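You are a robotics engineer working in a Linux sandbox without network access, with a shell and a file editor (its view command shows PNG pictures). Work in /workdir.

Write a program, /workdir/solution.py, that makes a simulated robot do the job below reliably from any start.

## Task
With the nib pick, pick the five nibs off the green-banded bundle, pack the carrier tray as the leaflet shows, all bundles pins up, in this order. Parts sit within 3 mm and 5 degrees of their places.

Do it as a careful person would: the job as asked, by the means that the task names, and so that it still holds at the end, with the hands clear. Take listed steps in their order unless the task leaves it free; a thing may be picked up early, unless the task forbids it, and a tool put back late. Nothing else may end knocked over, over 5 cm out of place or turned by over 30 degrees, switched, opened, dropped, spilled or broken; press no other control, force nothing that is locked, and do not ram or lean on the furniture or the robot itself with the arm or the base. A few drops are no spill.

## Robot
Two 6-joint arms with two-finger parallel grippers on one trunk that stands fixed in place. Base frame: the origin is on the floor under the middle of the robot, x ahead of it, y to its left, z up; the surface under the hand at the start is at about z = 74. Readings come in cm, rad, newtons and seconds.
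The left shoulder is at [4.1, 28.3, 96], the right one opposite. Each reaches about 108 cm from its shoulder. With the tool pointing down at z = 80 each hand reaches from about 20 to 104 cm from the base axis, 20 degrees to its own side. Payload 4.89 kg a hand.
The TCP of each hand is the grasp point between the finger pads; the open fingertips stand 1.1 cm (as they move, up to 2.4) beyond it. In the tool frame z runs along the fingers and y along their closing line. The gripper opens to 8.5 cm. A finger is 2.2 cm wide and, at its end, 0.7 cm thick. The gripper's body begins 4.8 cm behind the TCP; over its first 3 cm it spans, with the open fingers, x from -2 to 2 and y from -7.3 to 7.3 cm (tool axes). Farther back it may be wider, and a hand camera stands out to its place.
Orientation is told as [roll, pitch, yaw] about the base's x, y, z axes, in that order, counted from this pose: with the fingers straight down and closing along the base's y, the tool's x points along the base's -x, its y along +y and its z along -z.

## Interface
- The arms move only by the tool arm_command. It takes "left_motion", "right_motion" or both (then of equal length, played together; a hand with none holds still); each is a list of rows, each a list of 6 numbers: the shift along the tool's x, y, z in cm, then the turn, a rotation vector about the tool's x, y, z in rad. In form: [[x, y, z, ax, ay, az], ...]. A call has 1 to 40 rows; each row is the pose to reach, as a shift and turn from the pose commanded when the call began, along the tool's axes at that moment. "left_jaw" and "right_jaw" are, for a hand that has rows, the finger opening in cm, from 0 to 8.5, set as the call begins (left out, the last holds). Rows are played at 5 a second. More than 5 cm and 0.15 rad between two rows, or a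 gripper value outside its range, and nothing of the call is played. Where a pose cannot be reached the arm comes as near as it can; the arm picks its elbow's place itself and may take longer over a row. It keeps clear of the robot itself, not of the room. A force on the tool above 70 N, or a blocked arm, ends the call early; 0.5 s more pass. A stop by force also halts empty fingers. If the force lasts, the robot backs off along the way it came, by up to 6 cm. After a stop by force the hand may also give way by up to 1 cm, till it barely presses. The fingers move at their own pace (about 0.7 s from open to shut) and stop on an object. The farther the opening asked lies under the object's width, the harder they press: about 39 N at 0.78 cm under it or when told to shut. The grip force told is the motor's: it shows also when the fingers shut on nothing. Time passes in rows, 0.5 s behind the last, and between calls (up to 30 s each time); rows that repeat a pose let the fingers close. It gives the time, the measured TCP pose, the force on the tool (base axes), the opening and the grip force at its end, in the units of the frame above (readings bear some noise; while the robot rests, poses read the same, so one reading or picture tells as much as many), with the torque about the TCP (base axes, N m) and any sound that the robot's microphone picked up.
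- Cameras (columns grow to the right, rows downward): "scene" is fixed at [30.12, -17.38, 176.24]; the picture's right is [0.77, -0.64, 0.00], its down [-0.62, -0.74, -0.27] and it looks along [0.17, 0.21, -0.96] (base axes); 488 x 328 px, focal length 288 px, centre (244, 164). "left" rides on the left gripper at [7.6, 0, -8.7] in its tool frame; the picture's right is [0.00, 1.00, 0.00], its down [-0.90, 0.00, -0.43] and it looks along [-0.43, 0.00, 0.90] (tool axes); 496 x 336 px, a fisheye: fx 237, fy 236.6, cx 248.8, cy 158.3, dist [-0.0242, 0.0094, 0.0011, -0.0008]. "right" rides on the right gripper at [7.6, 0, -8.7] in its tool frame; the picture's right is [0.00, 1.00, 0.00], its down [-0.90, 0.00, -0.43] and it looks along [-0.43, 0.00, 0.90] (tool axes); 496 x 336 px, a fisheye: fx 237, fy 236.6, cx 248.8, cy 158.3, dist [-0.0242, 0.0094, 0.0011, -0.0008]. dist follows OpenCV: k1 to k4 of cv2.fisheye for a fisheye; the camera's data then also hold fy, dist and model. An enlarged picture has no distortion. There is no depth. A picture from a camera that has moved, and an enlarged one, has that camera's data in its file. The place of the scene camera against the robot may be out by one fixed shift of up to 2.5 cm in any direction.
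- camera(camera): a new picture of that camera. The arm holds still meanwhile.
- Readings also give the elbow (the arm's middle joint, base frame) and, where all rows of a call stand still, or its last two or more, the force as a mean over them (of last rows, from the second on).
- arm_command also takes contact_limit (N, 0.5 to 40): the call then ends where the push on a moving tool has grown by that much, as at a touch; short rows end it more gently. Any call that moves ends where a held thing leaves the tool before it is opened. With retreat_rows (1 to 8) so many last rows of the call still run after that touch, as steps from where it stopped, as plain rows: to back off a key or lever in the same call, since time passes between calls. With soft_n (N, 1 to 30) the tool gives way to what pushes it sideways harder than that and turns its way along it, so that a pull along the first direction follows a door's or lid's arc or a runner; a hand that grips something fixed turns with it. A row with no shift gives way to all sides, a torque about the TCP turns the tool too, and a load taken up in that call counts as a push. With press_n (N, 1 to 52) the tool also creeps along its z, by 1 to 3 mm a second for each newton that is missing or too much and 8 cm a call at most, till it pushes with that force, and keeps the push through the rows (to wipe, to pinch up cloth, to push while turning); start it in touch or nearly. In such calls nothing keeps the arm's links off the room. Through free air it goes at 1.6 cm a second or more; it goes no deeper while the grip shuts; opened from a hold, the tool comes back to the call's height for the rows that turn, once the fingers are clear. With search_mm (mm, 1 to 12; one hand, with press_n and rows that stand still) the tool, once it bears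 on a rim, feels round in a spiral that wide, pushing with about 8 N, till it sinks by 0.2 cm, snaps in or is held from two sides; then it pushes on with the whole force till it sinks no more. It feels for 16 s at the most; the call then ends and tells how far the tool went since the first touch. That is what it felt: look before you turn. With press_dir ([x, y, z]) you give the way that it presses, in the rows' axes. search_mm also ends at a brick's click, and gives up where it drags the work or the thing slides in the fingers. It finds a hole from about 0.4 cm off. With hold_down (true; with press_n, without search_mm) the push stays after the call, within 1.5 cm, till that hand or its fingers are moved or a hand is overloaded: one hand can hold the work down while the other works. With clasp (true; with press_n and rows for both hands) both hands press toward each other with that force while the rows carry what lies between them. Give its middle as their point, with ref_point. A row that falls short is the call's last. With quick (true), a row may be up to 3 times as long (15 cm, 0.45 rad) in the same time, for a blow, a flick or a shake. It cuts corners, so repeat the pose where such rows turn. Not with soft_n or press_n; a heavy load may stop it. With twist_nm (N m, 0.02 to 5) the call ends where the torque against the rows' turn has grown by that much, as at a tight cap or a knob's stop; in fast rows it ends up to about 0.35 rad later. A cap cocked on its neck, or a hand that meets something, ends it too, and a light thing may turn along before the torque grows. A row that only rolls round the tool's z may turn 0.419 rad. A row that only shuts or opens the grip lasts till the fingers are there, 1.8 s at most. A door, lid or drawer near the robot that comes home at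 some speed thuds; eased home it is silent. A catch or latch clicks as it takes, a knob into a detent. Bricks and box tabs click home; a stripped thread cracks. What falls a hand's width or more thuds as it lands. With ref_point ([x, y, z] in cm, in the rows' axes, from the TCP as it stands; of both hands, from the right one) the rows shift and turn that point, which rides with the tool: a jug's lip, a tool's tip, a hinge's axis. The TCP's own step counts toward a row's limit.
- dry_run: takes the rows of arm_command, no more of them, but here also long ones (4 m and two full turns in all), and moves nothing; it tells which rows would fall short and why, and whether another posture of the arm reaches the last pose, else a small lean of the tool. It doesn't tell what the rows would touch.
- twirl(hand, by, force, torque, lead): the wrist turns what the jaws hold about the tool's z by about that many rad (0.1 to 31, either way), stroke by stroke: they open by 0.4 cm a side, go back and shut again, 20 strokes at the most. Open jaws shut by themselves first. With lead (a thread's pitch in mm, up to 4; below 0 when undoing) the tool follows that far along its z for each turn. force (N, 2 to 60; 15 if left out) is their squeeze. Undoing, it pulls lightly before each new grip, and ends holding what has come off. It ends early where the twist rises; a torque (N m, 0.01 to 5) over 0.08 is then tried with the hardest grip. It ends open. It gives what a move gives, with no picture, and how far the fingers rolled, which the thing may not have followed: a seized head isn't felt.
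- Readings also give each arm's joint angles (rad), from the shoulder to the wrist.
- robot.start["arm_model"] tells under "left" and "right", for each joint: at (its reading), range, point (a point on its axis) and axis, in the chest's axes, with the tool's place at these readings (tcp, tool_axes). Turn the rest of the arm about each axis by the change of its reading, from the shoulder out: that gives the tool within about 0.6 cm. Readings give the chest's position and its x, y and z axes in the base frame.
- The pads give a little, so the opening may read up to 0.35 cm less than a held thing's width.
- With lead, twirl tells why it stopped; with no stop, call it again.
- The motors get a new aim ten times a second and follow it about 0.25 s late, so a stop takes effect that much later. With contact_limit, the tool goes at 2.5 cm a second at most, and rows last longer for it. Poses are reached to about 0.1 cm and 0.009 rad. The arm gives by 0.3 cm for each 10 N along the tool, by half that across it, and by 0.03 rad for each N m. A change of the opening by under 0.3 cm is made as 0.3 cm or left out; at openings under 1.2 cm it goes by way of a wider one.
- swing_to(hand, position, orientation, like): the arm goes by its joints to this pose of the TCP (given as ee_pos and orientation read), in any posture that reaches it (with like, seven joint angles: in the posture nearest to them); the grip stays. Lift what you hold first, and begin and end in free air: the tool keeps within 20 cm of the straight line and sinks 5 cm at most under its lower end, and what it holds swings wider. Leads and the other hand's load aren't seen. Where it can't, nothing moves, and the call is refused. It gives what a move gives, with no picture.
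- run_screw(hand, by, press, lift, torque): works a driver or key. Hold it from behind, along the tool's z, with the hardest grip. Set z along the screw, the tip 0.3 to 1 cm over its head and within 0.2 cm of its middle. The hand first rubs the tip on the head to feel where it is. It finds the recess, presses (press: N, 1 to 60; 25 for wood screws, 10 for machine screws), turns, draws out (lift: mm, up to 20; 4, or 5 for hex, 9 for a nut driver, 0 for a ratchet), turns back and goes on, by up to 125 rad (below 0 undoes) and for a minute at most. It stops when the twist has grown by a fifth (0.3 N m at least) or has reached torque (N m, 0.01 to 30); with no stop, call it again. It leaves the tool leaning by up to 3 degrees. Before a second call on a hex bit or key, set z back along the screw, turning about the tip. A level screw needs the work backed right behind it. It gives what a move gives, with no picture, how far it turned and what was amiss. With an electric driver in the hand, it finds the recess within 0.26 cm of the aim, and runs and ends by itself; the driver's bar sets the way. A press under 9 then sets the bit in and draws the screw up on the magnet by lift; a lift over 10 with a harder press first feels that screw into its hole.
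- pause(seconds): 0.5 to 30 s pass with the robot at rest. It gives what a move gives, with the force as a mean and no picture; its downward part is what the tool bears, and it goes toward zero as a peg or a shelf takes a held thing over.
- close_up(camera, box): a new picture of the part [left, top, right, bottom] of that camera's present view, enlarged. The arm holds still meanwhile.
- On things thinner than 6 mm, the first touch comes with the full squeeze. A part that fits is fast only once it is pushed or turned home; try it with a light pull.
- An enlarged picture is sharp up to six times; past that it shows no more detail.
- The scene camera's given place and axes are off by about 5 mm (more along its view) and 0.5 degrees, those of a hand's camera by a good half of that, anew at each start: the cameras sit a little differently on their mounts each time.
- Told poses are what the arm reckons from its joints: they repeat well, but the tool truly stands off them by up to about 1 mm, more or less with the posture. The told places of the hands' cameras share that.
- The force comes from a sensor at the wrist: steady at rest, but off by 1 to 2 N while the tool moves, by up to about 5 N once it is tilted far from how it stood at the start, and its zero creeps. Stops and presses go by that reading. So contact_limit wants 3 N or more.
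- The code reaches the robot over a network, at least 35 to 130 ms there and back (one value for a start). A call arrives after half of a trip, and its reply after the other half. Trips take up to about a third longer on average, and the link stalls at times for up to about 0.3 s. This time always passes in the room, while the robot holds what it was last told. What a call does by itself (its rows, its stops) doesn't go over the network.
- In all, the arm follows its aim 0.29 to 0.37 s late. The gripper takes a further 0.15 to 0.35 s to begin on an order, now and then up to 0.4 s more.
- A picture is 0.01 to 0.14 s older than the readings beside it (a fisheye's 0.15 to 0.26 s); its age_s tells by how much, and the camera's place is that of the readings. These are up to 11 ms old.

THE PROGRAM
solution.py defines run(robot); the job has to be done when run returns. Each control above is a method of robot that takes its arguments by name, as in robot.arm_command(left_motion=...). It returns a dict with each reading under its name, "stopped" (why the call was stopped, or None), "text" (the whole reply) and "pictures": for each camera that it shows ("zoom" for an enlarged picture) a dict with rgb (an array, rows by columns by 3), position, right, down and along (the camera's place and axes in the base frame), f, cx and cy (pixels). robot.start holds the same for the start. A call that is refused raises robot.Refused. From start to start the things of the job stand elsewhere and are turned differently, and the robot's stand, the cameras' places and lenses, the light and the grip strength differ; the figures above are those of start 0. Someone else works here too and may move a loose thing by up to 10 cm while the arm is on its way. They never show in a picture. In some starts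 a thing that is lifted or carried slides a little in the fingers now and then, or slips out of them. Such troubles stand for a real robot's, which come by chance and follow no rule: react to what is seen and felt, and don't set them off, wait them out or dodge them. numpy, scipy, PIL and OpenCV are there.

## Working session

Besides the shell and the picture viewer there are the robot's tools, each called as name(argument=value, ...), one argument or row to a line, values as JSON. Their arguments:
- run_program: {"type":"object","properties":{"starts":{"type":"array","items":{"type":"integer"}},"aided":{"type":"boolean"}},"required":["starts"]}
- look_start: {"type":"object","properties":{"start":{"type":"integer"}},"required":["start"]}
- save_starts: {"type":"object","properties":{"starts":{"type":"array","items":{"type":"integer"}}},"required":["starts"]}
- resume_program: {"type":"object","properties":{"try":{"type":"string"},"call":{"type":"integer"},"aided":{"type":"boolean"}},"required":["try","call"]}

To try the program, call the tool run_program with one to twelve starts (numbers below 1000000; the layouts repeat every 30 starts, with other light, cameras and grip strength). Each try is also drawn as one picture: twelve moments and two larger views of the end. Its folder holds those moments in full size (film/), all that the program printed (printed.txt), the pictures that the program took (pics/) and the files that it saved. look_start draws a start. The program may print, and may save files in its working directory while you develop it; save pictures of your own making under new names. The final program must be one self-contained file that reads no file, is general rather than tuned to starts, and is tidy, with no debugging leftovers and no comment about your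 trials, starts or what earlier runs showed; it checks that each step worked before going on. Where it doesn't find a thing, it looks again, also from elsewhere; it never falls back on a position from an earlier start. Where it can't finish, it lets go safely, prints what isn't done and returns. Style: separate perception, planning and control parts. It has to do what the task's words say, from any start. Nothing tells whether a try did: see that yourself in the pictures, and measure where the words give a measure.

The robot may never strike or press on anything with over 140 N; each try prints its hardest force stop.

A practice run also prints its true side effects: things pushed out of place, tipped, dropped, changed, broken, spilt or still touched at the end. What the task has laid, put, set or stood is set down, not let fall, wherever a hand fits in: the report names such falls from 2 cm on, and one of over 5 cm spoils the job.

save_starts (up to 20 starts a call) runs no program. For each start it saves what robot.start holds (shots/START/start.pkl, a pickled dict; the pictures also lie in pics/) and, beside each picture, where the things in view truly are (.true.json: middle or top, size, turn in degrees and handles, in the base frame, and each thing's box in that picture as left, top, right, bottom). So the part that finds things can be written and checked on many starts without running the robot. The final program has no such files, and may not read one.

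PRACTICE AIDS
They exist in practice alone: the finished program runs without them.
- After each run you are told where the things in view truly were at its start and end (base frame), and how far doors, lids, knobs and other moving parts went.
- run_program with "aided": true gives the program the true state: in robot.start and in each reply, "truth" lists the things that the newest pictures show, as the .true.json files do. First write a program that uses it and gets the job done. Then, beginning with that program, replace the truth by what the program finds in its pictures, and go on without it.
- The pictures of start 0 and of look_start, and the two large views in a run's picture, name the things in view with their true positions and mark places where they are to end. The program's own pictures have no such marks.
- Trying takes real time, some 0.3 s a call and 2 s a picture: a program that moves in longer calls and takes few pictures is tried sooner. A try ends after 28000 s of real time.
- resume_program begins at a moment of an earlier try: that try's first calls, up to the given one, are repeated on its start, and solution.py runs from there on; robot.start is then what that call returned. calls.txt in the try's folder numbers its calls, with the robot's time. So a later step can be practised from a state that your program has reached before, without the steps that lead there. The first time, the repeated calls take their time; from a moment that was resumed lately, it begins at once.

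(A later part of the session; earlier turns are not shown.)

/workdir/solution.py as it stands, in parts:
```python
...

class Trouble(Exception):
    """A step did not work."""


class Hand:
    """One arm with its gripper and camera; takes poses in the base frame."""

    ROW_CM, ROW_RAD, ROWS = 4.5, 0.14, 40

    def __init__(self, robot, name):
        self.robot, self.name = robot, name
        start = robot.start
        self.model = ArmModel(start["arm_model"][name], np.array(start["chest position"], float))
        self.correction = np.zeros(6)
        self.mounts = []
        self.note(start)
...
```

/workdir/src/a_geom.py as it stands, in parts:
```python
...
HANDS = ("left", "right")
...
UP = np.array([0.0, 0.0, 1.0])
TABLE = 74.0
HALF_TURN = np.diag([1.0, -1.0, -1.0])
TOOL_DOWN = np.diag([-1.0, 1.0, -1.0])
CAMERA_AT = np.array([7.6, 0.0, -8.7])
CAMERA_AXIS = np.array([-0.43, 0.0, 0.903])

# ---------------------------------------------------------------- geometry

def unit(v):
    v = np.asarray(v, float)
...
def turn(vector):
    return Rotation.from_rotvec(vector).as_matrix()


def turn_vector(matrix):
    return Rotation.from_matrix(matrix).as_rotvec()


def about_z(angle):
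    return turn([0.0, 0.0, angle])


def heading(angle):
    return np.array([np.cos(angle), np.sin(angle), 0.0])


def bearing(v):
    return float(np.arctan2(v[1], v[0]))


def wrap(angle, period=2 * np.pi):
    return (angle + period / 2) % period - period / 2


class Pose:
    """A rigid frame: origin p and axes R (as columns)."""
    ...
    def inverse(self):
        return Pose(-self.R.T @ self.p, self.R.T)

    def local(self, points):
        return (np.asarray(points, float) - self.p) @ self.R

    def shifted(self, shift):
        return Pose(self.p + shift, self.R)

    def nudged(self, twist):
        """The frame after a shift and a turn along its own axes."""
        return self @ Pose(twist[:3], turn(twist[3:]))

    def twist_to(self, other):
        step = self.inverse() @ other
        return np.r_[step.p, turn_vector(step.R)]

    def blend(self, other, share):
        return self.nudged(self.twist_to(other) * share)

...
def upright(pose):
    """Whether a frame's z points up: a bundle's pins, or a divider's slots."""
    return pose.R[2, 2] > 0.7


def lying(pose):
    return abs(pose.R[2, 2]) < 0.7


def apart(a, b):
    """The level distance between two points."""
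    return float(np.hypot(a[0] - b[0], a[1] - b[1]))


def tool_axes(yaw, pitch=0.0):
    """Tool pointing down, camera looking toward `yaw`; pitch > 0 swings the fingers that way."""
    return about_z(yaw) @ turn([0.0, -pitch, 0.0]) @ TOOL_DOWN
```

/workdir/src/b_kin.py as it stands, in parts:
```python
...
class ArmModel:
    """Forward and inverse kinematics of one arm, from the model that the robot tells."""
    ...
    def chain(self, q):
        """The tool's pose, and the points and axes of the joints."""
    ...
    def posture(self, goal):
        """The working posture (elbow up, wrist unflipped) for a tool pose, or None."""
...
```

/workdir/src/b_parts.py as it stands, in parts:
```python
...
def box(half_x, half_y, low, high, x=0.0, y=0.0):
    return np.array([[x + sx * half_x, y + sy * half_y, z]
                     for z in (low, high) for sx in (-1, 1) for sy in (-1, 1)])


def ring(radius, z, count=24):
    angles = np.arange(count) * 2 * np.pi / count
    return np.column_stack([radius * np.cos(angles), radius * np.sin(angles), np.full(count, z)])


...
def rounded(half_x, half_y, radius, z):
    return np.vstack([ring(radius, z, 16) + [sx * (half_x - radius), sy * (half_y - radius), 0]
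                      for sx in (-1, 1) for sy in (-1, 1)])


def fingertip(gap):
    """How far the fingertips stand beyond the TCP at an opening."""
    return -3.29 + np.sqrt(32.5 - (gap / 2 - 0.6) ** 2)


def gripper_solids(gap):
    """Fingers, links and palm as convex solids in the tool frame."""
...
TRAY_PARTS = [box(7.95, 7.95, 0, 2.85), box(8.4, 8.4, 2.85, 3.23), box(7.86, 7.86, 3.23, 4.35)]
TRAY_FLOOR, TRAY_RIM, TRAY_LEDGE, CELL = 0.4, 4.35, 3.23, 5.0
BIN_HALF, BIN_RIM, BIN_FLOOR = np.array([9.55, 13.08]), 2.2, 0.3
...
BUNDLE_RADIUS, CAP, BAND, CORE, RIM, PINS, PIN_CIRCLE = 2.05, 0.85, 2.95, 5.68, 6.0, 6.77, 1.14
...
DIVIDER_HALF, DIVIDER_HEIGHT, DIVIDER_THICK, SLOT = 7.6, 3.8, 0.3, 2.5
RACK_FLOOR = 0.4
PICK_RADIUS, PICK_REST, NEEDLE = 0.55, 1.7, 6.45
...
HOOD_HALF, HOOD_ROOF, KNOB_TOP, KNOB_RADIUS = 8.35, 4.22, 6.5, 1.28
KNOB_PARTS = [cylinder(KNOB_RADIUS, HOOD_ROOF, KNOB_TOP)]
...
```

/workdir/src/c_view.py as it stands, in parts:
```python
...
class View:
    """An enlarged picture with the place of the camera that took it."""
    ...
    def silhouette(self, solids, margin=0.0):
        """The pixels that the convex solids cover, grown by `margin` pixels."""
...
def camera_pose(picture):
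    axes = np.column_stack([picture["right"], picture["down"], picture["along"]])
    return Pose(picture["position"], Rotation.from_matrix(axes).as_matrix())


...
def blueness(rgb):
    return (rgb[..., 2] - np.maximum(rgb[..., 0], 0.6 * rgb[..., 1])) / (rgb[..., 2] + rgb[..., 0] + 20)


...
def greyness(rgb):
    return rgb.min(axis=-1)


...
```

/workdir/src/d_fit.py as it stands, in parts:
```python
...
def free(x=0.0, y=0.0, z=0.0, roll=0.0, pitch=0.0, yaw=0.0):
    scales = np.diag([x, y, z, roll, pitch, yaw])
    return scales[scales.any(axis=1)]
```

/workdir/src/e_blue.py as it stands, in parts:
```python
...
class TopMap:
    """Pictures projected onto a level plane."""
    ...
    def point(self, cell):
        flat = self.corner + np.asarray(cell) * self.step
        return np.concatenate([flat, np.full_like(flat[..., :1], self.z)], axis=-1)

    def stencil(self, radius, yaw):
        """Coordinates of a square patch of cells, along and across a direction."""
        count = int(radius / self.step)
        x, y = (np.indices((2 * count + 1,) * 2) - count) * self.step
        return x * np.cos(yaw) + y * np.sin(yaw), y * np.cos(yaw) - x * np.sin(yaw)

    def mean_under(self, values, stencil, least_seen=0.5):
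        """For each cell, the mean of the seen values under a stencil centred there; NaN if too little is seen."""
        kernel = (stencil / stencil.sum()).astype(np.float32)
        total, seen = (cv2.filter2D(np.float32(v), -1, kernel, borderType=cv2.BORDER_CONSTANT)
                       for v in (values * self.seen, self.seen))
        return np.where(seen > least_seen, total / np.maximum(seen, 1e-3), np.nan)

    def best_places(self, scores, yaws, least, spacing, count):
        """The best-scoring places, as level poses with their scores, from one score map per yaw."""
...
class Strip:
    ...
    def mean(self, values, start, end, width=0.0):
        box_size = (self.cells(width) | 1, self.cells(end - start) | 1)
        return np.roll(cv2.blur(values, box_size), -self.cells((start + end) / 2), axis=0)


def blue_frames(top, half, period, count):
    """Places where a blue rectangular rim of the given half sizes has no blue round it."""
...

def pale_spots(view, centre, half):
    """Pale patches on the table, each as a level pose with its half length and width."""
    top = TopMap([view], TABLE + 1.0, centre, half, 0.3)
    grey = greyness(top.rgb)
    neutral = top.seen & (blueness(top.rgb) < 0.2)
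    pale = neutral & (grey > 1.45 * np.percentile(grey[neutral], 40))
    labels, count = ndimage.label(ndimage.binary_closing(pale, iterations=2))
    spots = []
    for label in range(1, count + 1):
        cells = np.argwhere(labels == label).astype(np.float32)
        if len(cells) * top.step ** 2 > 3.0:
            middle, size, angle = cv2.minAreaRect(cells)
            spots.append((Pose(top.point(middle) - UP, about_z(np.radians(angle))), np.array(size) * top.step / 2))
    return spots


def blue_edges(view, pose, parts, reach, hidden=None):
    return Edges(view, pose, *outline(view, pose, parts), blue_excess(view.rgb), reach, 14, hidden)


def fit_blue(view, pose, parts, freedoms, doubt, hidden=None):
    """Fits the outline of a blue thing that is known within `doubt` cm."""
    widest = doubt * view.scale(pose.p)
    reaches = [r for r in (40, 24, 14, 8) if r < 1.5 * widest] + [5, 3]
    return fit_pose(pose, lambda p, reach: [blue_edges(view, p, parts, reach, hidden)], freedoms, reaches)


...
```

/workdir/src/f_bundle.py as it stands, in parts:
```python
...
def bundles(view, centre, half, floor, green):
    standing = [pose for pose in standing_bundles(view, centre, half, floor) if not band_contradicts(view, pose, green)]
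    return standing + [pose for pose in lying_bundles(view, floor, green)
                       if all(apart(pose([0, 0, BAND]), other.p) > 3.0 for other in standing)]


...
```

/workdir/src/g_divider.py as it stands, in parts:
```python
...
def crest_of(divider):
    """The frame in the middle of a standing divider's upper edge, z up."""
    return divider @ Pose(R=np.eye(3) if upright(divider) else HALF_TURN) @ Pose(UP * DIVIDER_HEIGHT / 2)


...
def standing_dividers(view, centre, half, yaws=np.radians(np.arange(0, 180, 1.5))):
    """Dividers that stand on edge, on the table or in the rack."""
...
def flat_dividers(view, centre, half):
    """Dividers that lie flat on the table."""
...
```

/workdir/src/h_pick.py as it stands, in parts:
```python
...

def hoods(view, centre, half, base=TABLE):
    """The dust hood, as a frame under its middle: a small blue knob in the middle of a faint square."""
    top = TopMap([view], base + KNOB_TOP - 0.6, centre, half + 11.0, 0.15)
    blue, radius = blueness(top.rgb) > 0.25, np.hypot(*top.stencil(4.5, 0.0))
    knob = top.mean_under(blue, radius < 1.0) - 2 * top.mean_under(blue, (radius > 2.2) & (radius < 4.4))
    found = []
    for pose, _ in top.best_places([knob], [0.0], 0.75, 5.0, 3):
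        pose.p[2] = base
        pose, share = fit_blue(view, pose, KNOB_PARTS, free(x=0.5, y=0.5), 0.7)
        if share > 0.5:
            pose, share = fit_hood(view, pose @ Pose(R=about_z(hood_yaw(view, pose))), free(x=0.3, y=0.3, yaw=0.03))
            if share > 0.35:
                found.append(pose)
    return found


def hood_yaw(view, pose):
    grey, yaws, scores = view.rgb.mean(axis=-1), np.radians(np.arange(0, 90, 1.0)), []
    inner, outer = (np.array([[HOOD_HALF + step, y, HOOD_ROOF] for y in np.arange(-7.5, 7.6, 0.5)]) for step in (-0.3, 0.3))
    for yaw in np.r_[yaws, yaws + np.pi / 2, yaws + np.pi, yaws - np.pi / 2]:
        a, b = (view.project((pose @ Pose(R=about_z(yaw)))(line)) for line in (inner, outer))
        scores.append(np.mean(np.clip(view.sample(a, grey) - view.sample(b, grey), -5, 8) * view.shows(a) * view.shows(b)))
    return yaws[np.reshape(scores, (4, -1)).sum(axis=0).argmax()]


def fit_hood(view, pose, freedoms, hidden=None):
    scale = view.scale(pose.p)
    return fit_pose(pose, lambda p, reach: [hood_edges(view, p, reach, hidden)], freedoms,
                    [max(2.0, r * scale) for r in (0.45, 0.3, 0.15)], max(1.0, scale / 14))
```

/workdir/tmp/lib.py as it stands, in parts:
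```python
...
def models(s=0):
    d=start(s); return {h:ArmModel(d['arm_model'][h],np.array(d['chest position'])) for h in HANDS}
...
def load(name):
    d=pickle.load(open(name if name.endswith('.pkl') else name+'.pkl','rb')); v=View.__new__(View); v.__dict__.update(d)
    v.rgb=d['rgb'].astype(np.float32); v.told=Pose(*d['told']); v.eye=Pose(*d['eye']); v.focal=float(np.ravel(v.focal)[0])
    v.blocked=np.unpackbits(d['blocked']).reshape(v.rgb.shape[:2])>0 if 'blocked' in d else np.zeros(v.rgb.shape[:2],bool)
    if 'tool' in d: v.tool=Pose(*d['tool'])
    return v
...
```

```bash
cd /workdir && python3 - <<'E'
p='src/e_blue.py'; s=open(p).read()
i=s.index('def pale_spots'); j=s.index('def blue_edges')
s=s[:i]+'''def pale_map(view, centre, half):
    """A top map of the table, and where it is clearly paler than the table."""
    top = TopMap([view], TABLE + 0.5, centre, half, 0.3)
    grey, neutral = greyness(top.rgb), top.seen & (blueness(top.rgb) < 0.2)
    return top, neutral & (grey > 1.45 * np.percentile(grey[neutral], 35))


def backdrop_foot(views, centre, half):
    """Where wide pale things, such as the leaflet, begin behind the work: arrays of y and of x."""
    tops, pales = zip(*(pale_map(view, centre, half) for view in views))
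    top, pale = tops[0], np.any(pales, axis=0)
    top.seen = np.any([each.seen for each in tops], axis=0)
    patch = np.ones((int(7 / top.step) | 1, int(27 / top.step) | 1), np.uint8)
    wide = pale & (cv2.dilate(np.uint8(top.mean_under(pale, patch) > 0.72), patch) > 0)
    foot = np.where(wide, top.points[..., 0], 500.0).min(axis=0)
    return top.points[0, :, 1], ndimage.minimum_filter1d(ndimage.median_filter(foot, 21), 11)


def pale_spots(top, pale):
    """Pale patches, each as a level pose with its half length and width."""
    labels, count = ndimage.label(ndimage.binary_dilation(pale, iterations=4))
    spots = []
    for label in range(1, count + 1):
        cells = np.argwhere(pale & (labels == label)).astype(np.float32)
        if len(cells) * top.step ** 2 > 2.5:
            middle, size, angle = cv2.minAreaRect(cells)
            spots.append((Pose(top.point(middle) - UP * 0.5, about_z(np.radians(angle))), np.array(size) * top.step / 2))
    return spots


'''+s[j:]
open(p,'w').write(s)

p='src/h_pick.py'; s=open(p).read()
i=s.index('def hoods'); j=s.index('def hood_yaw')
s=s[:i]+'''def knobs(view, centre, half, base=TABLE):
    """Places of small round blue patches with no blue near them."""
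    top = TopMap([view], base + KNOB_TOP - 0.6, centre, half + 4.5, 0.2)
    blue, radius = blueness(top.rgb) > 0.25, np.hypot(*top.stencil(4.5, 0.0))
    score = top.mean_under(blue, radius < 1.0) - 2 * top.mean_under(blue, (radius > 2.4) & (radius < 4.4))
    return [pose.shifted(UP * (base - top.z)) for pose, _ in top.best_places([score], [0.0], 0.7, 5.0, 3)]


def hoods(view, centre, half):
    """The dust hood, as a frame under its middle: a blue knob in the middle of a faint square."""
    found = []
    for pose in knobs(view, centre, half):
        pose, share = fit_blue(view, pose, KNOB_PARTS, free(x=0.5, y=0.5), 0.7)
        if share > 0.35:
            pose, share = fit_hood(view, pose @ Pose(R=about_z(hood_yaw(view, pose))), free(x=0.3, y=0.3, yaw=0.03))
            if share > 0.5:
                found.append(pose)
    return found


'''+s[j:]
s+='''

def trays(view, centre, half):
    top = TopMap([view], TABLE + TRAY_LEDGE, centre, half + 14.0, 0.3)
    found = []
    for pose, score in blue_frames(top, (8.1, 8.1), np.pi / 2, 4):
        pose, share = fit_blue(view, pose.shifted(-UP * TRAY_LEDGE), TRAY_PARTS, free(x=1, y=1, yaw=0.1), 1.2)
        if score > 0.55 and share > 0.55:
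            found.append(pose)
    return found


def detect(kind, view, centre, half, floor):
    """Poses of the things of a kind that a view shows within about `half` cm of a point."""
    if kind in BUNDLES:
        poses = bundles(view, centre, half, floor, kind == "green bundle")
    elif kind == "divider":
        poses = standing_dividers(view, centre, half) + flat_dividers(view, centre, half)
    else:
        poses = {"pick": picks, "hood": hoods, "tray": trays}[kind](view, centre, half)
    return poses
'''
open(p,'w').write(s)
p='src/b_parts.py'; s=open(p).read()
s=s.replace("FIFTH = ",'BUNDLES = ("bundle", "green bundle")\nFIFTH = ',1)
open(p,'w').write(s)
p='src/b_kin.py'; s=open(p).read()
s+='''
    def within(self, goal):
        """The pose, drawn toward the shoulder by as much as it takes to reach it (4 cm at most)."""
        inward = -heading(bearing(goal.p - self.points[0]))
        for pull in np.arange(0, 4.1, 0.5):
            if self.ease(goal.shifted(inward * pull)) > 0.02:
                return goal.shifted(inward * pull)
        return goal

    @functools.cached_property
    def stretch(self):
        """How far from the shoulder's axis the tool can work pointing straight down."""
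        ahead = lambda r: Pose([self.points[0, 0] + r, self.points[0, 1], TABLE + 15], tool_axes(0))
        return max(r for r in np.arange(70, 110, 0.5) if self.ease(ahead(r)) > 0.12)

    def slack(self, points):
        """By how much points lie within that reach."""
        return self.stretch - np.linalg.norm((np.asarray(points) - self.points[0])[..., :2], axis=-1)
'''
open(p,'w').write(s)
E
cat > src/j_room.py <<'E'


# ------------------------------------------------ planning: the bench's things

class Block:
    """A box whose edges along z are rounded."""

    def __init__(self, pose, half, radius=0.0):
        self.pose, self.half, self.radius = pose, np.array(half, float), radius

    def distances(self, points):
        beyond = np.abs(self.pose.local(points)) - self.half
        flat, high = beyond[..., :2] + self.radius, beyond[..., 2]
        side = np.linalg.norm(np.maximum(flat, 0), axis=-1) + np.minimum(flat.max(axis=-1), 0) - self.radius
        return np.hypot(np.maximum(side, 0), np.maximum(high, 0)) + np.minimum(np.maximum(side, high), 0)

    def solid(self):
        x, y, z = self.half
        if not self.radius:
            return self.pose(box(x, y, -z, z))
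        return self.pose(np.vstack([rounded(x, y, self.radius, level) for level in (-z, z)]))


def slab(half_x, half_y, low, high, x=0.0, y=0.0, radius=0.0):
    return Block(Pose([x, y, (low + high) / 2]), (half_x, half_y, (high - low) / 2), radius)


def walls(half_x, half_y, thick, high):
    return ([slab(thick / 2, half_y, 0, high, x=side * (half_x - thick / 2)) for side in (-1, 1)]
            + [slab(half_x, thick / 2, 0, high, y=side * (half_y - thick / 2)) for side in (-1, 1)])


SHAPES = {
    "bundle": [slab(2.1, 2.1, 0, RIM, radius=2.1), slab(1.3, 1.3, RIM, PINS, radius=1.3)],
    "divider": [slab(DIVIDER_HALF, DIVIDER_THICK / 2, -DIVIDER_HEIGHT / 2, DIVIDER_HEIGHT / 2)],
    "pick": [slab(NEEDLE, 0.6, -PICK_RADIUS, PICK_RADIUS)],
    "rest": [slab(3.9, 1.4, 0, 0.4, x=-0.55)] + [slab(0.4, 1.35, 0, 1.9, x=x) for x in (-3.3, 2.2)],
    "hood": [slab(HOOD_HALF, HOOD_HALF, 0, HOOD_ROOF), slab(1.3, 1.3, HOOD_ROOF, KNOB_TOP, radius=1.3)],
    "tray": walls(7.95, 7.95, 0.6, TRAY_RIM) + walls(8.4, 8.4, 0.6, TRAY_LEDGE) + [slab(7.5, 7.5, 0, TRAY_FLOOR)],
    "bin": walls(*BIN_HALF, 1.7, BIN_RIM) + [slab(*BIN_HALF - 1, 0, BIN_FLOOR)],
}
SHAPES["green bundle"] = SHAPES["bundle"]


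class Thing:
    """Something on the bench or in a hand, as it was last seen."""

    def __init__(self, kind, pose, shape=None):
        self.kind, self.pose, self.shape = kind, pose, shape or SHAPES[kind]
        self.seat = None  # its pose in the tray, once it is packed

    def middle_at(self, pose):
        return pose([0, 0, BAND]) if self.kind in BUNDLES else pose.p

    @property
    def middle(self):
        return self.middle_at(self.pose)

    def blocks(self, pose=None):
        return [Block((pose or self.pose) @ part.pose, part.half, part.radius) for part in self.shape]

    def cloud(self):
        """Points all over the thing, in its own frame."""
        return np.vstack([filled(block.solid(), 1.0) for block in self.shape])


def filled(solid, spacing):
    """Points about `spacing` apart on the lines between the corners of a convex solid."""
    corners = solid[np.unique(np.round(solid / spacing * 2), axis=0, return_index=True)[1]] if len(solid) > 16 else solid
    lines = [np.linspace(a, b, 2 + int(np.linalg.norm(a - b) / spacing)) for a, b in itertools.combinations(corners, 2)]
    points = np.vstack([corners] + lines)
    return np.vstack([corners, points[np.unique(np.round(points / spacing), axis=0, return_index=True)[1]]])


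@functools.lru_cache(maxsize=None)
def gripper_cloud(gap):
    """Points all over the gripper, its camera and the wrist, in the tool frame."""
    profile = lambda corners, half: np.array([[x, y, z] for x, z in corners for y in (-half, half)])
    rear = [profile([(9, -8.3), (10, -10.5), (7.7, -11.6), (6.5, -9.3), (3, -10), (3, -12)], 1.3),
            box(1.3, 1.3, -12, -8.3, x=-4.3), np.vstack([ring(3.9, -9.5, 8), ring(5.0, -24, 8)])]
    solids = gripper_solids(gap)
    return np.vstack([filled(solid, 0.45) for solid in solids[:2]] + [filled(solid, 1.2) for solid in solids[2:] + rear])


class Bench:
    """What is known of the table and the things on it."""

    BACKDROP_LEAN = np.radians(25)

    def __init__(self):
        self.things = []
        self.backdrop = (np.zeros(1), np.full(1, 500.0))
        self.front = 0.0

    def all(self, *kinds):
        return [thing for thing in self.things if thing.kind in kinds]

    def one(self, kind):
        return next(iter(self.all(kind)), None)

    def add(self, kind, pose, shape=None):
        self.things.append(Thing(kind, pose, shape))
        return self.things[-1]

    def move_tray(self, pose):
        tray = self.one("tray")
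        quarters = round(wrap(tray.pose.yaw - pose.yaw) / (np.pi / 2))
        tray.pose = pose @ Pose(R=about_z(quarters * np.pi / 2))
        for thing in self.things:
            if thing.seat:
                thing.pose = tray.pose @ thing.seat

    def floor(self, point):
        """The height of what a bundle at this place rests on."""
        for thing in self.all("bin", "tray"):
            half, floor = (BIN_HALF, BIN_FLOOR) if thing.kind == "bin" else (8.0, TRAY_FLOOR)
            if np.all(np.abs(thing.pose.local([point[0], point[1], TABLE])[:2]) < half):
                return TABLE + floor
        return TABLE

    def top(self):
        return max([TABLE + TRAY_FLOOR + PINS] + [thing.pose.p[2] + KNOB_TOP for thing in self.all("hood") if thing.seat])

    def before_backdrop(self, points):
        foot = np.interp(points[..., 1], *self.backdrop)
        return (foot - points[..., 0]) * np.cos(self.BACKDROP_LEAN) + (points[..., 2] - TABLE) * np.sin(self.BACKDROP_LEAN)

    def distances(self, points, without=()):
        """How far each point is from the things and the backdrop, up to 3 cm."""
        nearest = np.minimum(self.before_backdrop(points), 3.0)
        low = points[..., 2] < self.top() + 3
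        if low.any():
            some = points[low]
            centre, span = (some.max(axis=0) + some.min(axis=0)) / 2, np.linalg.norm(np.ptp(some, axis=0)) / 2
            for block in [block for thing in self.things if thing not in without for block in thing.blocks()]:
                if np.linalg.norm(block.pose.p - centre) < span + np.linalg.norm(block.half) + 3:
                    nearest[low] = np.minimum(nearest[low], block.distances(some))
        return nearest

    def clearance(self, tool, gap, without=()):
        """How far the gripper stays from the things and the table."""
        points = tool(gripper_cloud(round(gap, 1)))
        return min(self.distances(points, without).min(), points[:, 2].min() - TABLE)
E
cat > src/k_plan.py <<'E'


# ---------------------------------------------------------- planning: grasps
# A grasp generator gives (cost, tool pose) for a thing's pose.

OPENING = {"bundle": 5.6, "green bundle": 5.6, "divider": 1.8, "pick": 3.0, "hood": 4.6, "tray": 3.0}
WIDTH = {"bundle": 4.03, "green bundle": 4.03, "divider": 0.3, "pick": 1.04, "hood": 2.5, "tray": 1.04}
BUNDLE_RELEASE = 4.8
TOP_GRIP = 6.53


def top_grasps(pose):
    """Straight down on a standing bundle."""
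    for yaw in np.radians(np.arange(-90, 91, 15)):
        yield abs(yaw) / 3, Pose(pose.p + UP * TOP_GRIP, tool_axes(yaw))


def leaning_grasps(pose):
    """On a bundle's pin half, leaning toward the pins, so that it can be stood up or laid down."""
    axis = pose.R[:, 2]
    backs = [heading(a) for a in np.radians(np.arange(0, 360, 30))] if upright(pose) else [UP]
    for back, lean, camera in itertools.product(backs, np.radians([45, 37, 53]), (-1, 1)):
        z = -(axis * np.sin(lean) + back * np.cos(lean))
        y = camera * np.cross(axis, back)
        yield abs(lean - np.pi / 4) * 2, Pose(pose.p + axis * 4.3 + back * 0.8, np.column_stack([np.cross(y, z), y, z]))


def pick_grasps(pose):
    """Leaning back from the needle, so that the hand's camera looks along the pick."""
    axes = tool_axes(pose.yaw + np.pi, -np.pi / 4)
    yield 0.0, Pose(pose.p - pose.R[:, 0] + UP * max(1.3, TABLE + 2.62 - pose.p[2]), axes)


def divider_grasps(pose):
    """On the faces of a standing divider; a far one is leant toward the robot or taken off its middle."""
    crest = crest_of(pose)
    racked = crest.p[2] > TABLE + DIVIDER_HEIGHT + RACK_FLOOR / 2
    tilts = (0, 0.04, -0.04, 0.08, -0.08) if racked else (0, 0.08, -0.08, 0.16, -0.16, 0.25, -0.25, 0.35, -0.35)
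    for yaw, tilt, pitch in itertools.product((0, np.pi), tilts, (0, 0.2, -0.2)):
        foot = crest @ Pose(-UP * DIVIDER_HEIGHT, turn([tilt, 0, 0]))
        tips = foot @ Pose(UP * (2.0 + 0.3 * (not racked)), tool_axes(yaw, pitch))
        yield 6 * abs(tilt) + 3 * abs(pitch), tips @ Pose(-UP * fingertip(0.3))


def knob_grasps(pose):
    """On the hood's knob, square to its sides; pitched where that helps to reach it."""
    for quarter, pitch in itertools.product(range(4), (0, 0.2, 0.35, 0.5, 0.65)):
        tips = pose @ Pose(UP * (HOOD_ROOF + 0.35 + 1.1 * np.sin(pitch)), tool_axes(quarter * np.pi / 2, pitch))
        yield 2 * pitch + abs(wrap(pose.yaw + quarter * np.pi / 2)) / 5, tips @ Pose(-UP * fingertip(2.5))


def wall_grasps(pose):
    """On a wall of the tray, over its flange."""
    for quarter, along, yaw, pitch in itertools.product(range(4), (0, -5, 5), (0, np.pi), (0, 0.25, 0.5)):
        tips = pose @ Pose(R=about_z(quarter * np.pi / 2)) @ Pose([along, 7.87, 2.2], tool_axes(yaw, pitch))
        yield pitch + abs(along) / 15, tips @ Pose(-UP * fingertip(1.0))


def backed(tool, distance):
    """The tool drawn back along its fingers."""
    return tool @ Pose(-UP * distance)


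def workable_grasps(arm, bench, thing, grasps):
    """The grasps that an arm can reach and that leave room for the fingers, the best first."""
    opening, rated = OPENING[thing.kind], []
    for cost, tool in grasps(thing.pose):
        ease = arm.ease(tool)
        if ease > 0.02 and arm.ease(arm.within(backed(tool, 9))) > 0:
            room = min(bench.clearance(backed(tool, d), opening, [thing]) + d / 5 for d in (0, 1, 2.5, 5))
            if room > 0.05:
                rated.append((cost + 0.1 / (room + 0.05) + 0.05 / ease, tool))
    return [tool for _, tool in sorted(rated, key=lambda pair: pair[0])]


def nearest_grasp(grasps, former):
    distance = lambda tool: np.linalg.norm(former.twist_to(tool) * [1, 1, 1, 20, 20, 20])
    return min((tool for _, tool in grasps), key=distance)


# ---------------------------------------------------------- planning: places

CELLS = [np.array([i, j, 0.0]) * CELL + UP * TRAY_FLOOR for i in (-1, 0, 1) for j in (-1, 0, 1) if i or j]
MIDDLE_CELL = UP * TRAY_FLOOR
HOOD_SEAT = Pose(UP * TRAY_LEDGE)


def divider_seats(quarter):
    """Two seats with the slots up, then two across them with the slots down."""
    return [Pose(R=about_z((quarter + layer) * np.pi / 2)) @ Pose([0, side * SLOT, TRAY_FLOOR + DIVIDER_HEIGHT / 2], way_up)
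            for layer, way_up in enumerate((np.eye(3), HALF_TURN)) for side in (-1, 1)]


def equivalent_seats(kind, seat, held):
    """The poses in the tray that are as good as `seat`, for a thing held at `held` in the tool frame."""
    if kind in BUNDLES:
        facing = bearing(held.R.T @ [-1.0, 0, 0])
        return [Pose(seat.p, about_z(np.pi / 4 + k * np.pi / 2 - facing)) for k in range(4)]
    count = 4 if kind == "hood" else 2
    return [seat @ Pose(R=about_z(k * 2 * np.pi / count)) for k in range(count)]


def easiest_seat(arm, bench, kind, seat, held):
    """The equivalent seat that the arm serves best, or None."""
    tray, rated = bench.one("tray").pose, []
    for option in equivalent_seats(kind, seat, held):
        tool = tray @ option @ held.inverse()
        ease = min(arm.ease(tool), arm.ease(tool.shifted(UP * 7)))
        if ease > 0.02 and bench.before_backdrop(tool(gripper_cloud(4.0))).min() > 0.5:
            rated.append((abs(wrap(bearing(-tool.R[:, 0]) - bearing(tool.p - arm.points[0]))) + 0.1 / ease, option))
    return min(rated, key=lambda pair: pair[0])[1] if rated else None


def tray_slack(arms, bench, tray):
    """By how much the places in a tray lie within reach and before the backdrop."""
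    cells = tray(CELLS)
    left, right = (arms[name].slack(cells) for name in HANDS)
    order = np.argsort(right - left)
    dividers = arms["left"].slack(tray([seat.p for seat in divider_seats(0)]))
    return min(left[order[:4]].min(), right[order[4:]].min(), dividers.min(), bench.before_backdrop(cells).min() - 2.5)


def tray_moves(arms, bench, without):
    """Poses with everything in reach that the tray can be slid to, the nearest first."""
    tray = bench.one("tray")
    rim = np.vstack([filled(box(8.4, 0, z, z, y=8.4), 1.0) @ about_z(k * np.pi / 2).T for k in range(4) for z in (0.2, 2.0, 3.2)])
    room = lambda pose: bench.distances(pose(rim), [tray] + without).min()
    steps = itertools.product(np.arange(-30, 9, 1.5), np.arange(-18, 18.1, 1.5), np.radians([0, -15, 15, -28, 28]))
    least = min(room(tray.pose) - 0.1, 0.7)
    for dx, dy, dyaw in sorted(steps, key=lambda step: np.hypot(*step[:2]) + 8 * abs(step[2])):
        goal = Pose(tray.pose.p + [dx, dy, 0], about_z(dyaw) @ tray.pose.R)
        if tray_slack(arms, bench, goal) > 0.8 and goal(rim)[:, 0].min() > bench.front and room(goal) > 1.0:
            if all(room(tray.pose.blend(goal, share)) > least for share in np.arange(0.1, 1, 0.1)):
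                yield goal


def free_spots(arm, bench, near, without, radius):
    """Places in a bin or on the table with `radius` cm of room round them, the nearest first."""
    grid = np.moveaxis(np.mgrid[-24:24.1:1.5, -30:30.1:1.5], 0, -1).reshape(-1, 2)
    spots = np.column_stack([near[:2] + grid, np.full(len(grid), TABLE)])
    spots = spots[(spots[:, 0] > bench.front + radius + 1) & (arm.slack(spots) > 3)]
    ys = [thing.pose.p[1] for thing in bench.all("bin")]
    spots = spots[(spots[:, 1] > min(ys) - 10) & (spots[:, 1] < max(ys) + 10)]
    spots[:, 2] = [bench.floor(spot) for spot in spots]
    flat = [block for thing in bench.things if thing not in without for block in thing.blocks()
            if thing.kind != "bin" or block.half[2] > 0.5]
    room = np.min([Block(block.pose, block.half, block.radius).distances(spots + UP * z) for block in flat for z in (0.3, 2.0)]
                  + [bench.before_backdrop(spots) - 4], axis=0)
    cost = np.linalg.norm((spots - near)[:, :2], axis=1) / 6 - np.minimum(room, radius + 2)
    return [spots[i] for i in np.argsort(cost) if room[i] > radius]


def standing_place(arm, bench, thing, held, near, keep_off=()):
    """A pose in which a held bundle can be stood on its cap and be taken again from above, or None."""
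    for spot in free_spots(arm, bench, near, [thing], 3.0)[:120]:
        if any(apart(spot, point) < 15.5 for point in keep_off):
            continue
        facing = bearing(held.R.T @ -UP)
        for yaw in np.radians(sorted(range(0, 360, 30), key=lambda degrees: abs(degrees - 180))):
            pose = Pose(spot, about_z(yaw - facing))
            tool = pose @ held.inverse()
            if min(arm.ease(tool), arm.ease(tool.shifted(UP * 9))) > 0.2 and bench.clearance(tool, 5.6, [thing]) > 0.6:
                return pose
    return None


def vantage(arm, bench, target, distance, yaw=0.0, pitch=-0.15, lean=0.0, roll=0.0):
    """A tool pose from which the hand's camera sees a point from about that distance, or None."""
    outward = bearing(np.asarray(target) - arm.points[0])
    for extra in np.arange(0, 0.9, 0.1):
        axes = turn(heading(outward + np.pi / 2) * -extra) @ turn(heading(yaw) * lean) @ tool_axes(yaw, pitch) @ about_z(roll)
        for reach in np.arange(distance, distance + 16, 2.0):
            tool = Pose(np.asarray(target) - axes @ (CAMERA_AT + reach * (CAMERA_AXIS + [0.11, 0, 0.05])), axes)
            points = tool(gripper_cloud(8.5))
            if points[:, 2].min() > bench.top() + 5 and bench.before_backdrop(points).min() > 2:
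                break
        if arm.ease(tool) > 0.1 and bench.before_backdrop(points).min() > 2:
            return tool
    return None


def sweep(arm, start, joints, goal, spacing):
    """Poses along a straight way to `goal`, turning the way that the joints allow."""
    there = arm.posture(goal)
    if there is None:
        raise Trouble(f"a hand cannot reach {goal.p.round()}")
    first, last = (turn_vector(pose.R @ arm.chain(q)[0].R.T) for pose, q in ((start, joints), (goal, there)))
    count = 1 + int(max(np.linalg.norm(goal.p - start.p) / spacing, np.abs(there - joints).max() / 0.11))
    return [Pose(start.p + (goal.p - start.p) * share,
                 turn(first * (1 - share) + last * share) @ arm.chain(joints + (there - joints) * share)[0].R)
            for share in np.linspace(0, 1, count + 1)]


def way_over(arm, bench, start, joints, goal, cloud):
    """Poses that lead to `goal` with gripper and load (`cloud`) above everything and before the backdrop."""
    poses = sweep(arm, start, joints, goal, 4.0)
    lifts = np.array([max(0.0, bench.top() + 1.2 - pose(cloud)[:, 2].min()) for pose in poses])
    lifts[1:-1] = ndimage.maximum_filter1d(lifts, 3)[1:-1]
    way = []
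    for index, (pose, lift) in enumerate(zip(poses, lifts)):
        pose = pose.shifted(UP * lift)
        if 0 < index < len(poses) - 1:
            pose = pose.shifted([np.clip(bench.before_backdrop(pose(cloud)).min() - 1.5, -10, 0), 0, 0])
        way.append(arm.within(pose) if lift or 0 < index < len(poses) - 1 else pose)
    return way + [goal]
E
cat > src/m_ctl.py <<'E'


# ----------------------------------------------------------- control: a hand

class Hand:
    """One arm with its gripper and camera; takes poses in the base frame."""

    ROW_CM, ROW_RAD, ROWS = 4.5, 0.14, 40

    def __init__(self, robot, name):
        self.robot, self.name = robot, name
        start = robot.start
        self.arm = ArmModel(start["arm_model"][name], np.array(start["chest position"], float))
        self.correction = np.zeros(6)
        self.load, self.held = None, None  # the thing in the fingers, and its pose in the tool frame
        self.note(start)
        self.aim, self.jaw = self.pose, None
        self.lens = start["pictures"].get(name) or robot.camera(camera=name)["pictures"][name]
        self.mounts = [self.pose.inverse() @ camera_pose(self.lens)]

    def note(self, reply):
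        get = lambda key: np.array(reply[f"{self.name}_{key}"], float)
        self.pose = Pose(get("ee_pos"), Rotation.from_euler("xyz", get("orientation")).as_matrix() @ TOOL_DOWN)
        self.joints = get("joint angles")[ArmModel.USED]
        self.force, self.gap = get("force"), float(get("finger_gap"))
        self.reply = reply
        if self.load:
            self.load.pose = self.pose @ self.held

    def play(self, poses, jaw=None, touching=False, **options):
        """Goes through the poses, one per row; tells why it was stopped, or None."""
        poses = list(poses)
        while poses:
            rows = [self.aim.twist_to(pose) for pose in poses[:self.ROWS]]
            rows = list(itertools.takewhile(lambda row: np.linalg.norm(row[3:]) < 2.0, rows))
            orders = {f"{self.name}_motion": [row.tolist() for row in rows]}
            if jaw is not None and jaw != self.jaw:
                self.jaw = orders[f"{self.name}_jaw"] = float(jaw)
            reply = self.robot.arm_command(**orders, **options)
            self.note(reply)
            self.aim, poses = poses[len(rows) - 1], poses[len(rows):]
            miss = self.aim.twist_to(self.pose)
            astray = np.linalg.norm(miss[:3]) > 0.4 or np.linalg.norm(miss[3:]) > 0.03
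            stopped = reply["stopped"] or ("fell short" if astray and not touching else None)
            log_reply(self, reply, stopped, miss)
            if stopped:
                self.aim = self.pose
            self.check_load()
            if stopped:
                return stopped
        return None

    def check_load(self):
        if self.load and self.gap < min(0.6 * WIDTH[self.load.kind], WIDTH[self.load.kind] - 0.22):
            self.lose_load()

    def lose_load(self):
        thing, self.load = self.load, None
        raise Lost(thing, f"the {thing.kind} slipped out of the {self.name} hand")

    def line(self, goal, step=ROW_CM, start=None):
        start = start or self.aim
        twist = start.twist_to(goal)
        count = max(1, int(np.ceil(max(np.linalg.norm(twist[:3]) / step, np.linalg.norm(twist[3:]) / self.ROW_RAD))))
        return [start.blend(goal, (i + 1) / count) for i in range(count)]

    def follow(self, way, step=ROW_CM, rest=2, **options):
        poses = [self.aim]
        for goal in way:
            if np.abs(poses[-1].twist_to(goal)).max() > 1e-6:
                poses += self.line(goal, step, poses[-1])
        return self.play(poses[1:] + poses[-1:] * max(rest, len(poses) < 2), **options)

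    def move(self, goal, **options):
        return self.follow([goal], **options)

    def shift(self, by, **options):
        return self.move(self.arm.within(self.aim.shifted(by)), **options)

    def set_jaw(self, opening):
        return self.play([self.aim] * 5, jaw=opening, touching=True)

    def cloud(self):
        """Points all over the gripper and its load, in the tool frame."""
        own = gripper_cloud(round(self.gap, 1))
        return np.vstack([own, self.held(self.load.cloud())]) if self.load else own

    def mount(self):
        """The told place of the camera on the tool."""
        return Pose(np.mean([m.p for m in self.mounts], axis=0),
                    Rotation.from_matrix([m.R for m in self.mounts]).mean().as_matrix())

    def zoom(self, point, width):
        """An enlarged picture, about `width` cm wide, round a point."""
        lens = self.lens
        sight = (self.pose @ self.mount()).nudged(self.correction).local(point)
        aside = np.hypot(*sight[:2]) + 1e-9
        centre = np.array([lens["cx"], lens["cy"]]) + lens["f"] * sight[:2] / aside * np.arctan2(aside, sight[2])
        size = np.array(lens["rgb"].shape[1::-1])
        half = np.clip(lens["f"] * np.arctan(width / 2 / np.linalg.norm(sight)), 25, size.min() / 2)
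        centre = np.clip(centre, half, size - half)
        reply = self.robot.close_up(camera=self.name, box=np.r_[centre - half, centre + half].tolist())
        view = View(reply["pictures"]["zoom"], self.correction)
        self.mounts.append(self.pose.inverse() @ view.told)
        view.tool = view.told @ self.mount().inverse()
        slack = 0.1 if self.correction.any() else 0.6
        view.blocked = view.silhouette(map(view.tool, gripper_solids(self.gap)), view.focal * slack / 11)
        log_view(self, view)
        return view

    def panorama(self):
        return self.zoom(self.pose(CAMERA_AT + CAMERA_AXIS * 50), 200)
E
python3 - <<'E'
p='/workdir/src/a_geom.py'; s=open(p).read()
s=s.replace('''

# ---------------------------------------------------------------- geometry''','''

class Trouble(Exception):
    """A step did not work."""


class Lost(Trouble):
    """A thing is no longer where it was."""

    def __init__(self, thing, reason):
        super().__init__(reason)
        self.thing = thing


# ---------------------------------------------------------------- geometry''')
open(p,'w').write(s)
E
cat > tmp/t3.py <<'E'
# offline planning check on the true layouts
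import sys,time,json; sys.path.insert(0,'tmp')
from lib import *
def true_bench(s):
    seen={}
    for f in glob.glob(f'shots/{s}/pics/*.true.json'):
        J=json.load(open(f))
        for t in (J if isinstance(J,list) else J['things']): seen[(t['name'],tuple(t['centre']))]=t
    b=Bench(); T=list(seen.values()); pk=np.array([t for t in T if t['name']=='nib pick'][0]['centre'])
    for t in T:
        c=np.array(t['centre']); a=np.radians(t['yaw']); n=t['name']
        if 'bundle' in n:
            h=heading(a); b.add('green bundle' if 'green' in n else 'bundle', Pose(c-UP*3.39,about_z(a)) if t['tilt']==0 else Pose(c-h*3.39,np.column_stack([UP,np.cross(h,UP),h])))
        elif 'divider' in n: b.add('divider',Pose(c,about_z(a)@turn([np.radians(t['tilt']),0,0])))
        elif 'pick' in n: b.add('pick',Pose(c,about_z(np.pi/2))); b.add('rest',Pose([*c[:2],74],about_z(np.pi/2)))
        else: b.add('tray' if 'tray' in n else 'hood',Pose([*c[:2],74],about_z(a)))
    for sg in (1,-1):
        C=np.array([t.middle for t in b.all('bundle') if (t.middle[1]-pk[1])*sg>0]); m=C.mean(0); d=C[C[:,1]>m[1]].mean(0)-m
        b.add('bin',Pose([*m[:2],74],about_z(bearing(d)-np.pi/2)))
    b.add('rack',Pose([pk[0]+24,pk[1]+30.2,74]),[slab(6.5,7.3,0,1.6)])
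    ys=np.arange(-70,70,.3); b.backdrop=(ys,np.where((ys>pk[1]-15)&(ys<pk[1]+27),pk[0]+38,500.)); b.front=pk[0]-6
    return b,pk
if __name__=='__main__':
  A=models(0); print(A['left'].stretch)
  for s in range(30):
    t0=time.time(); b,pk=true_bench(s); tray=b.one('tray'); g=b.one('green bundle'); o=[]
    o.append(len(workable_grasps(A['left'],b,g,leaning_grasps))); o.append(len(workable_grasps(A['right'],b,b.one('pick'),pick_grasps)))
    sl=tray_slack(A,b,tray.pose); mv=''
    if sl<0:
        goal=next(tray_moves(A,b,[g]),None); mv=None if goal is None else ((goal.p-tray.pose.p)[:2].tolist(),round(np.degrees(wrap(goal.yaw-tray.pose.yaw))),[len(workable_grasps(A[h],b,tray,wall_grasps)) for h in HANDS])
    dv=[]
    for d in b.all('divider'):
        G=[] if lying(d.pose) else workable_grasps(A['left'],b,d,divider_grasps); dv.append(round(float(np.degrees(np.arccos(-G[0].R[2,2])))) if G else None)
    bn=[len(workable_grasps(A['left' if t.middle[1]>pk[1] else 'right'],b,t,top_grasps if upright(t.pose) else leaning_grasps)) for t in b.all('bundle')]
    G=workable_grasps(A['right'],b,b.one('hood'),knob_grasps)
    print(s,o,round(sl,1),mv,dv,bn,round(float(np.degrees(np.arccos(-G[0].R[2,2])))) if G else None,round(time.time()-t0,1))
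E
python3 tmp/t3.py
```

```text
89.5
0 [3, 1] 5.0  [0, 0, 0, 0] [0, 13, 0, 0, 13, 0, 0, 13] 0 2.7
1 [6, 1] 0.5  [0, 0, 0, 0] [0, 13, 0, 0, 13, 0, 0, 13] 0 2.9
2 [6, 1] -7.2 ([-9.0, 1.5], -15, [28, 37]) [0, 0, 0, 12] [0, 13, 0, 0, 13, 0, 0, 13] 11 4.3
3 [6, 1] -1.5 ([-3.0, 0.0], 0, [45, 61]) [0, 0, 0, 0] [0, 13, 0, 0, 13, 0, 0, 13] 0 4.8
4 [6, 1] 6.4  [0, 0, 0, 0] [0, 13, 0, 0, 13, 0, 0, 13] 0 2.6
5 [6, 1] -10.2 ([-9.0, -4.5], -15, [40, 20]) [0, 0, 0, 0] [0, 13, 0, 0, 13, 0, 0, 13] 0 3.9
6 [3, 1] -1.2 ([-3.0, 0.0], 0, [50, 43]) [0, 15, 0, 5] [0, 13, 0, 0, 13, 0, 0, 13] 11 2.9
7 [6, 1] 0.2  [0, 0, 0, 0] [0, 13, 0, 0, 13, 0, 0, 13] 0 2.3
8 [0, 1] -9.1 ([-9.0, 4.5], 0, [26, 34]) [0, 0, 0, 0] [0, 13, 0, 0, 13, 0, 0, 13] 0 3.2
9 [6, 1] 0.2  [0, 0, 0, 0] [0, 13, 0, 0, 13, 0, 0, 13] 0 1.9
10 [0, 1] -9.9 ([-9.0, -6.0], 0, [40, 31]) [0, 0, 0, 0] [0, 13, 0, 0, 13, 0, 0, 13] 11 3.2
11 [6, 1] 5.3  [0, 0, 0, 0] [0, 13, 0, 0, 13, 0, 0, 13] 0 2.0
12 [3, 1] -0.5 ([-1.5, 0.0], 0, [63, 50]) [0, 0, 5, 0] [0, 13, 0, 0, 13, 0, 0, 13] 0 3.6
13 [6, 1] -6.9 ([-9.0, 0.0], 0, [35, 28]) [0, 0, 0, 2] [0, 13, 0, 0, 13, 0, 0, 13] 11 3.9
14 [6, 1] -7.0 ([-7.5, -3.0], 0, [57, 29]) [0, 0, 0, 0] [0, 13, 0, 0, 13, 0, 0, 13] 0 3.0
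15 [6, 1] -2.8 ([0.0, 0.0], -15, [45, 66]) [None, 0, 0, 0] [0, 13, 0, 0, 13, 0, 0, 13] 0 2.7
16 [6, 1] -4.2 ([-4.5, -3.0], 0, [39, 40]) [0, 0, 0, 0] [0, 13, 0, 0, 13, 0, 0, 13] 0 2.7
17 [6, 1] -8.9 ([-9.0, 7.5], 15, [24, 40]) [0, 0, 0, 12] [0, 13, 0, 0, 13, 0, 0, 13] 11 3.4
18 [6, 1] -2.3 ([-3.0, 1.5], 0, [42, 52]) [0, 0, 0, 0] [0, 13, 0, 0, 13, 0, 0, 13] 0 3.8
19 [5, 1] -15.5 None [0, 14, 0, 2] [0, 13, 0, 0, 13, 0, 0, 13] 11 3.5
20 [6, 1] -6.1 ([-6.0, 4.5], 0, [36, 69]) [0, 0, 0, 0] [0, 13, 0, 0, 13, 0, 0, 13] 0 3.4
21 [6, 1] 1.7  [0, 0, 0, 0] [0, 13, 0, 0, 13, 0, 0, 13] 0 2.3/workdir/tmp/t3.py:36: RuntimeWarning: invalid value encountered in arccos
  print(s,o,round(sl,1),mv,dv,bn,round(float(np.degrees(np.arccos(-G[0].R[2,2])))) if G else None,round(time.time()-t0,1))
Traceback (most recent call last):
  File "/workdir/tmp/t3.py", line 36, in <module>
    print(s,o,round(sl,1),mv,dv,bn,round(float(np.degrees(np.arccos(-G[0].R[2,2])))) if G else None,round(time.time()-t0,1))
                                   ~~~~~^^^^^^^^^^^^^^^^^^^^^^^^^^^^^^^^^^^^^^^^^^^^
ValueError: cannot convert float NaN to integer
```

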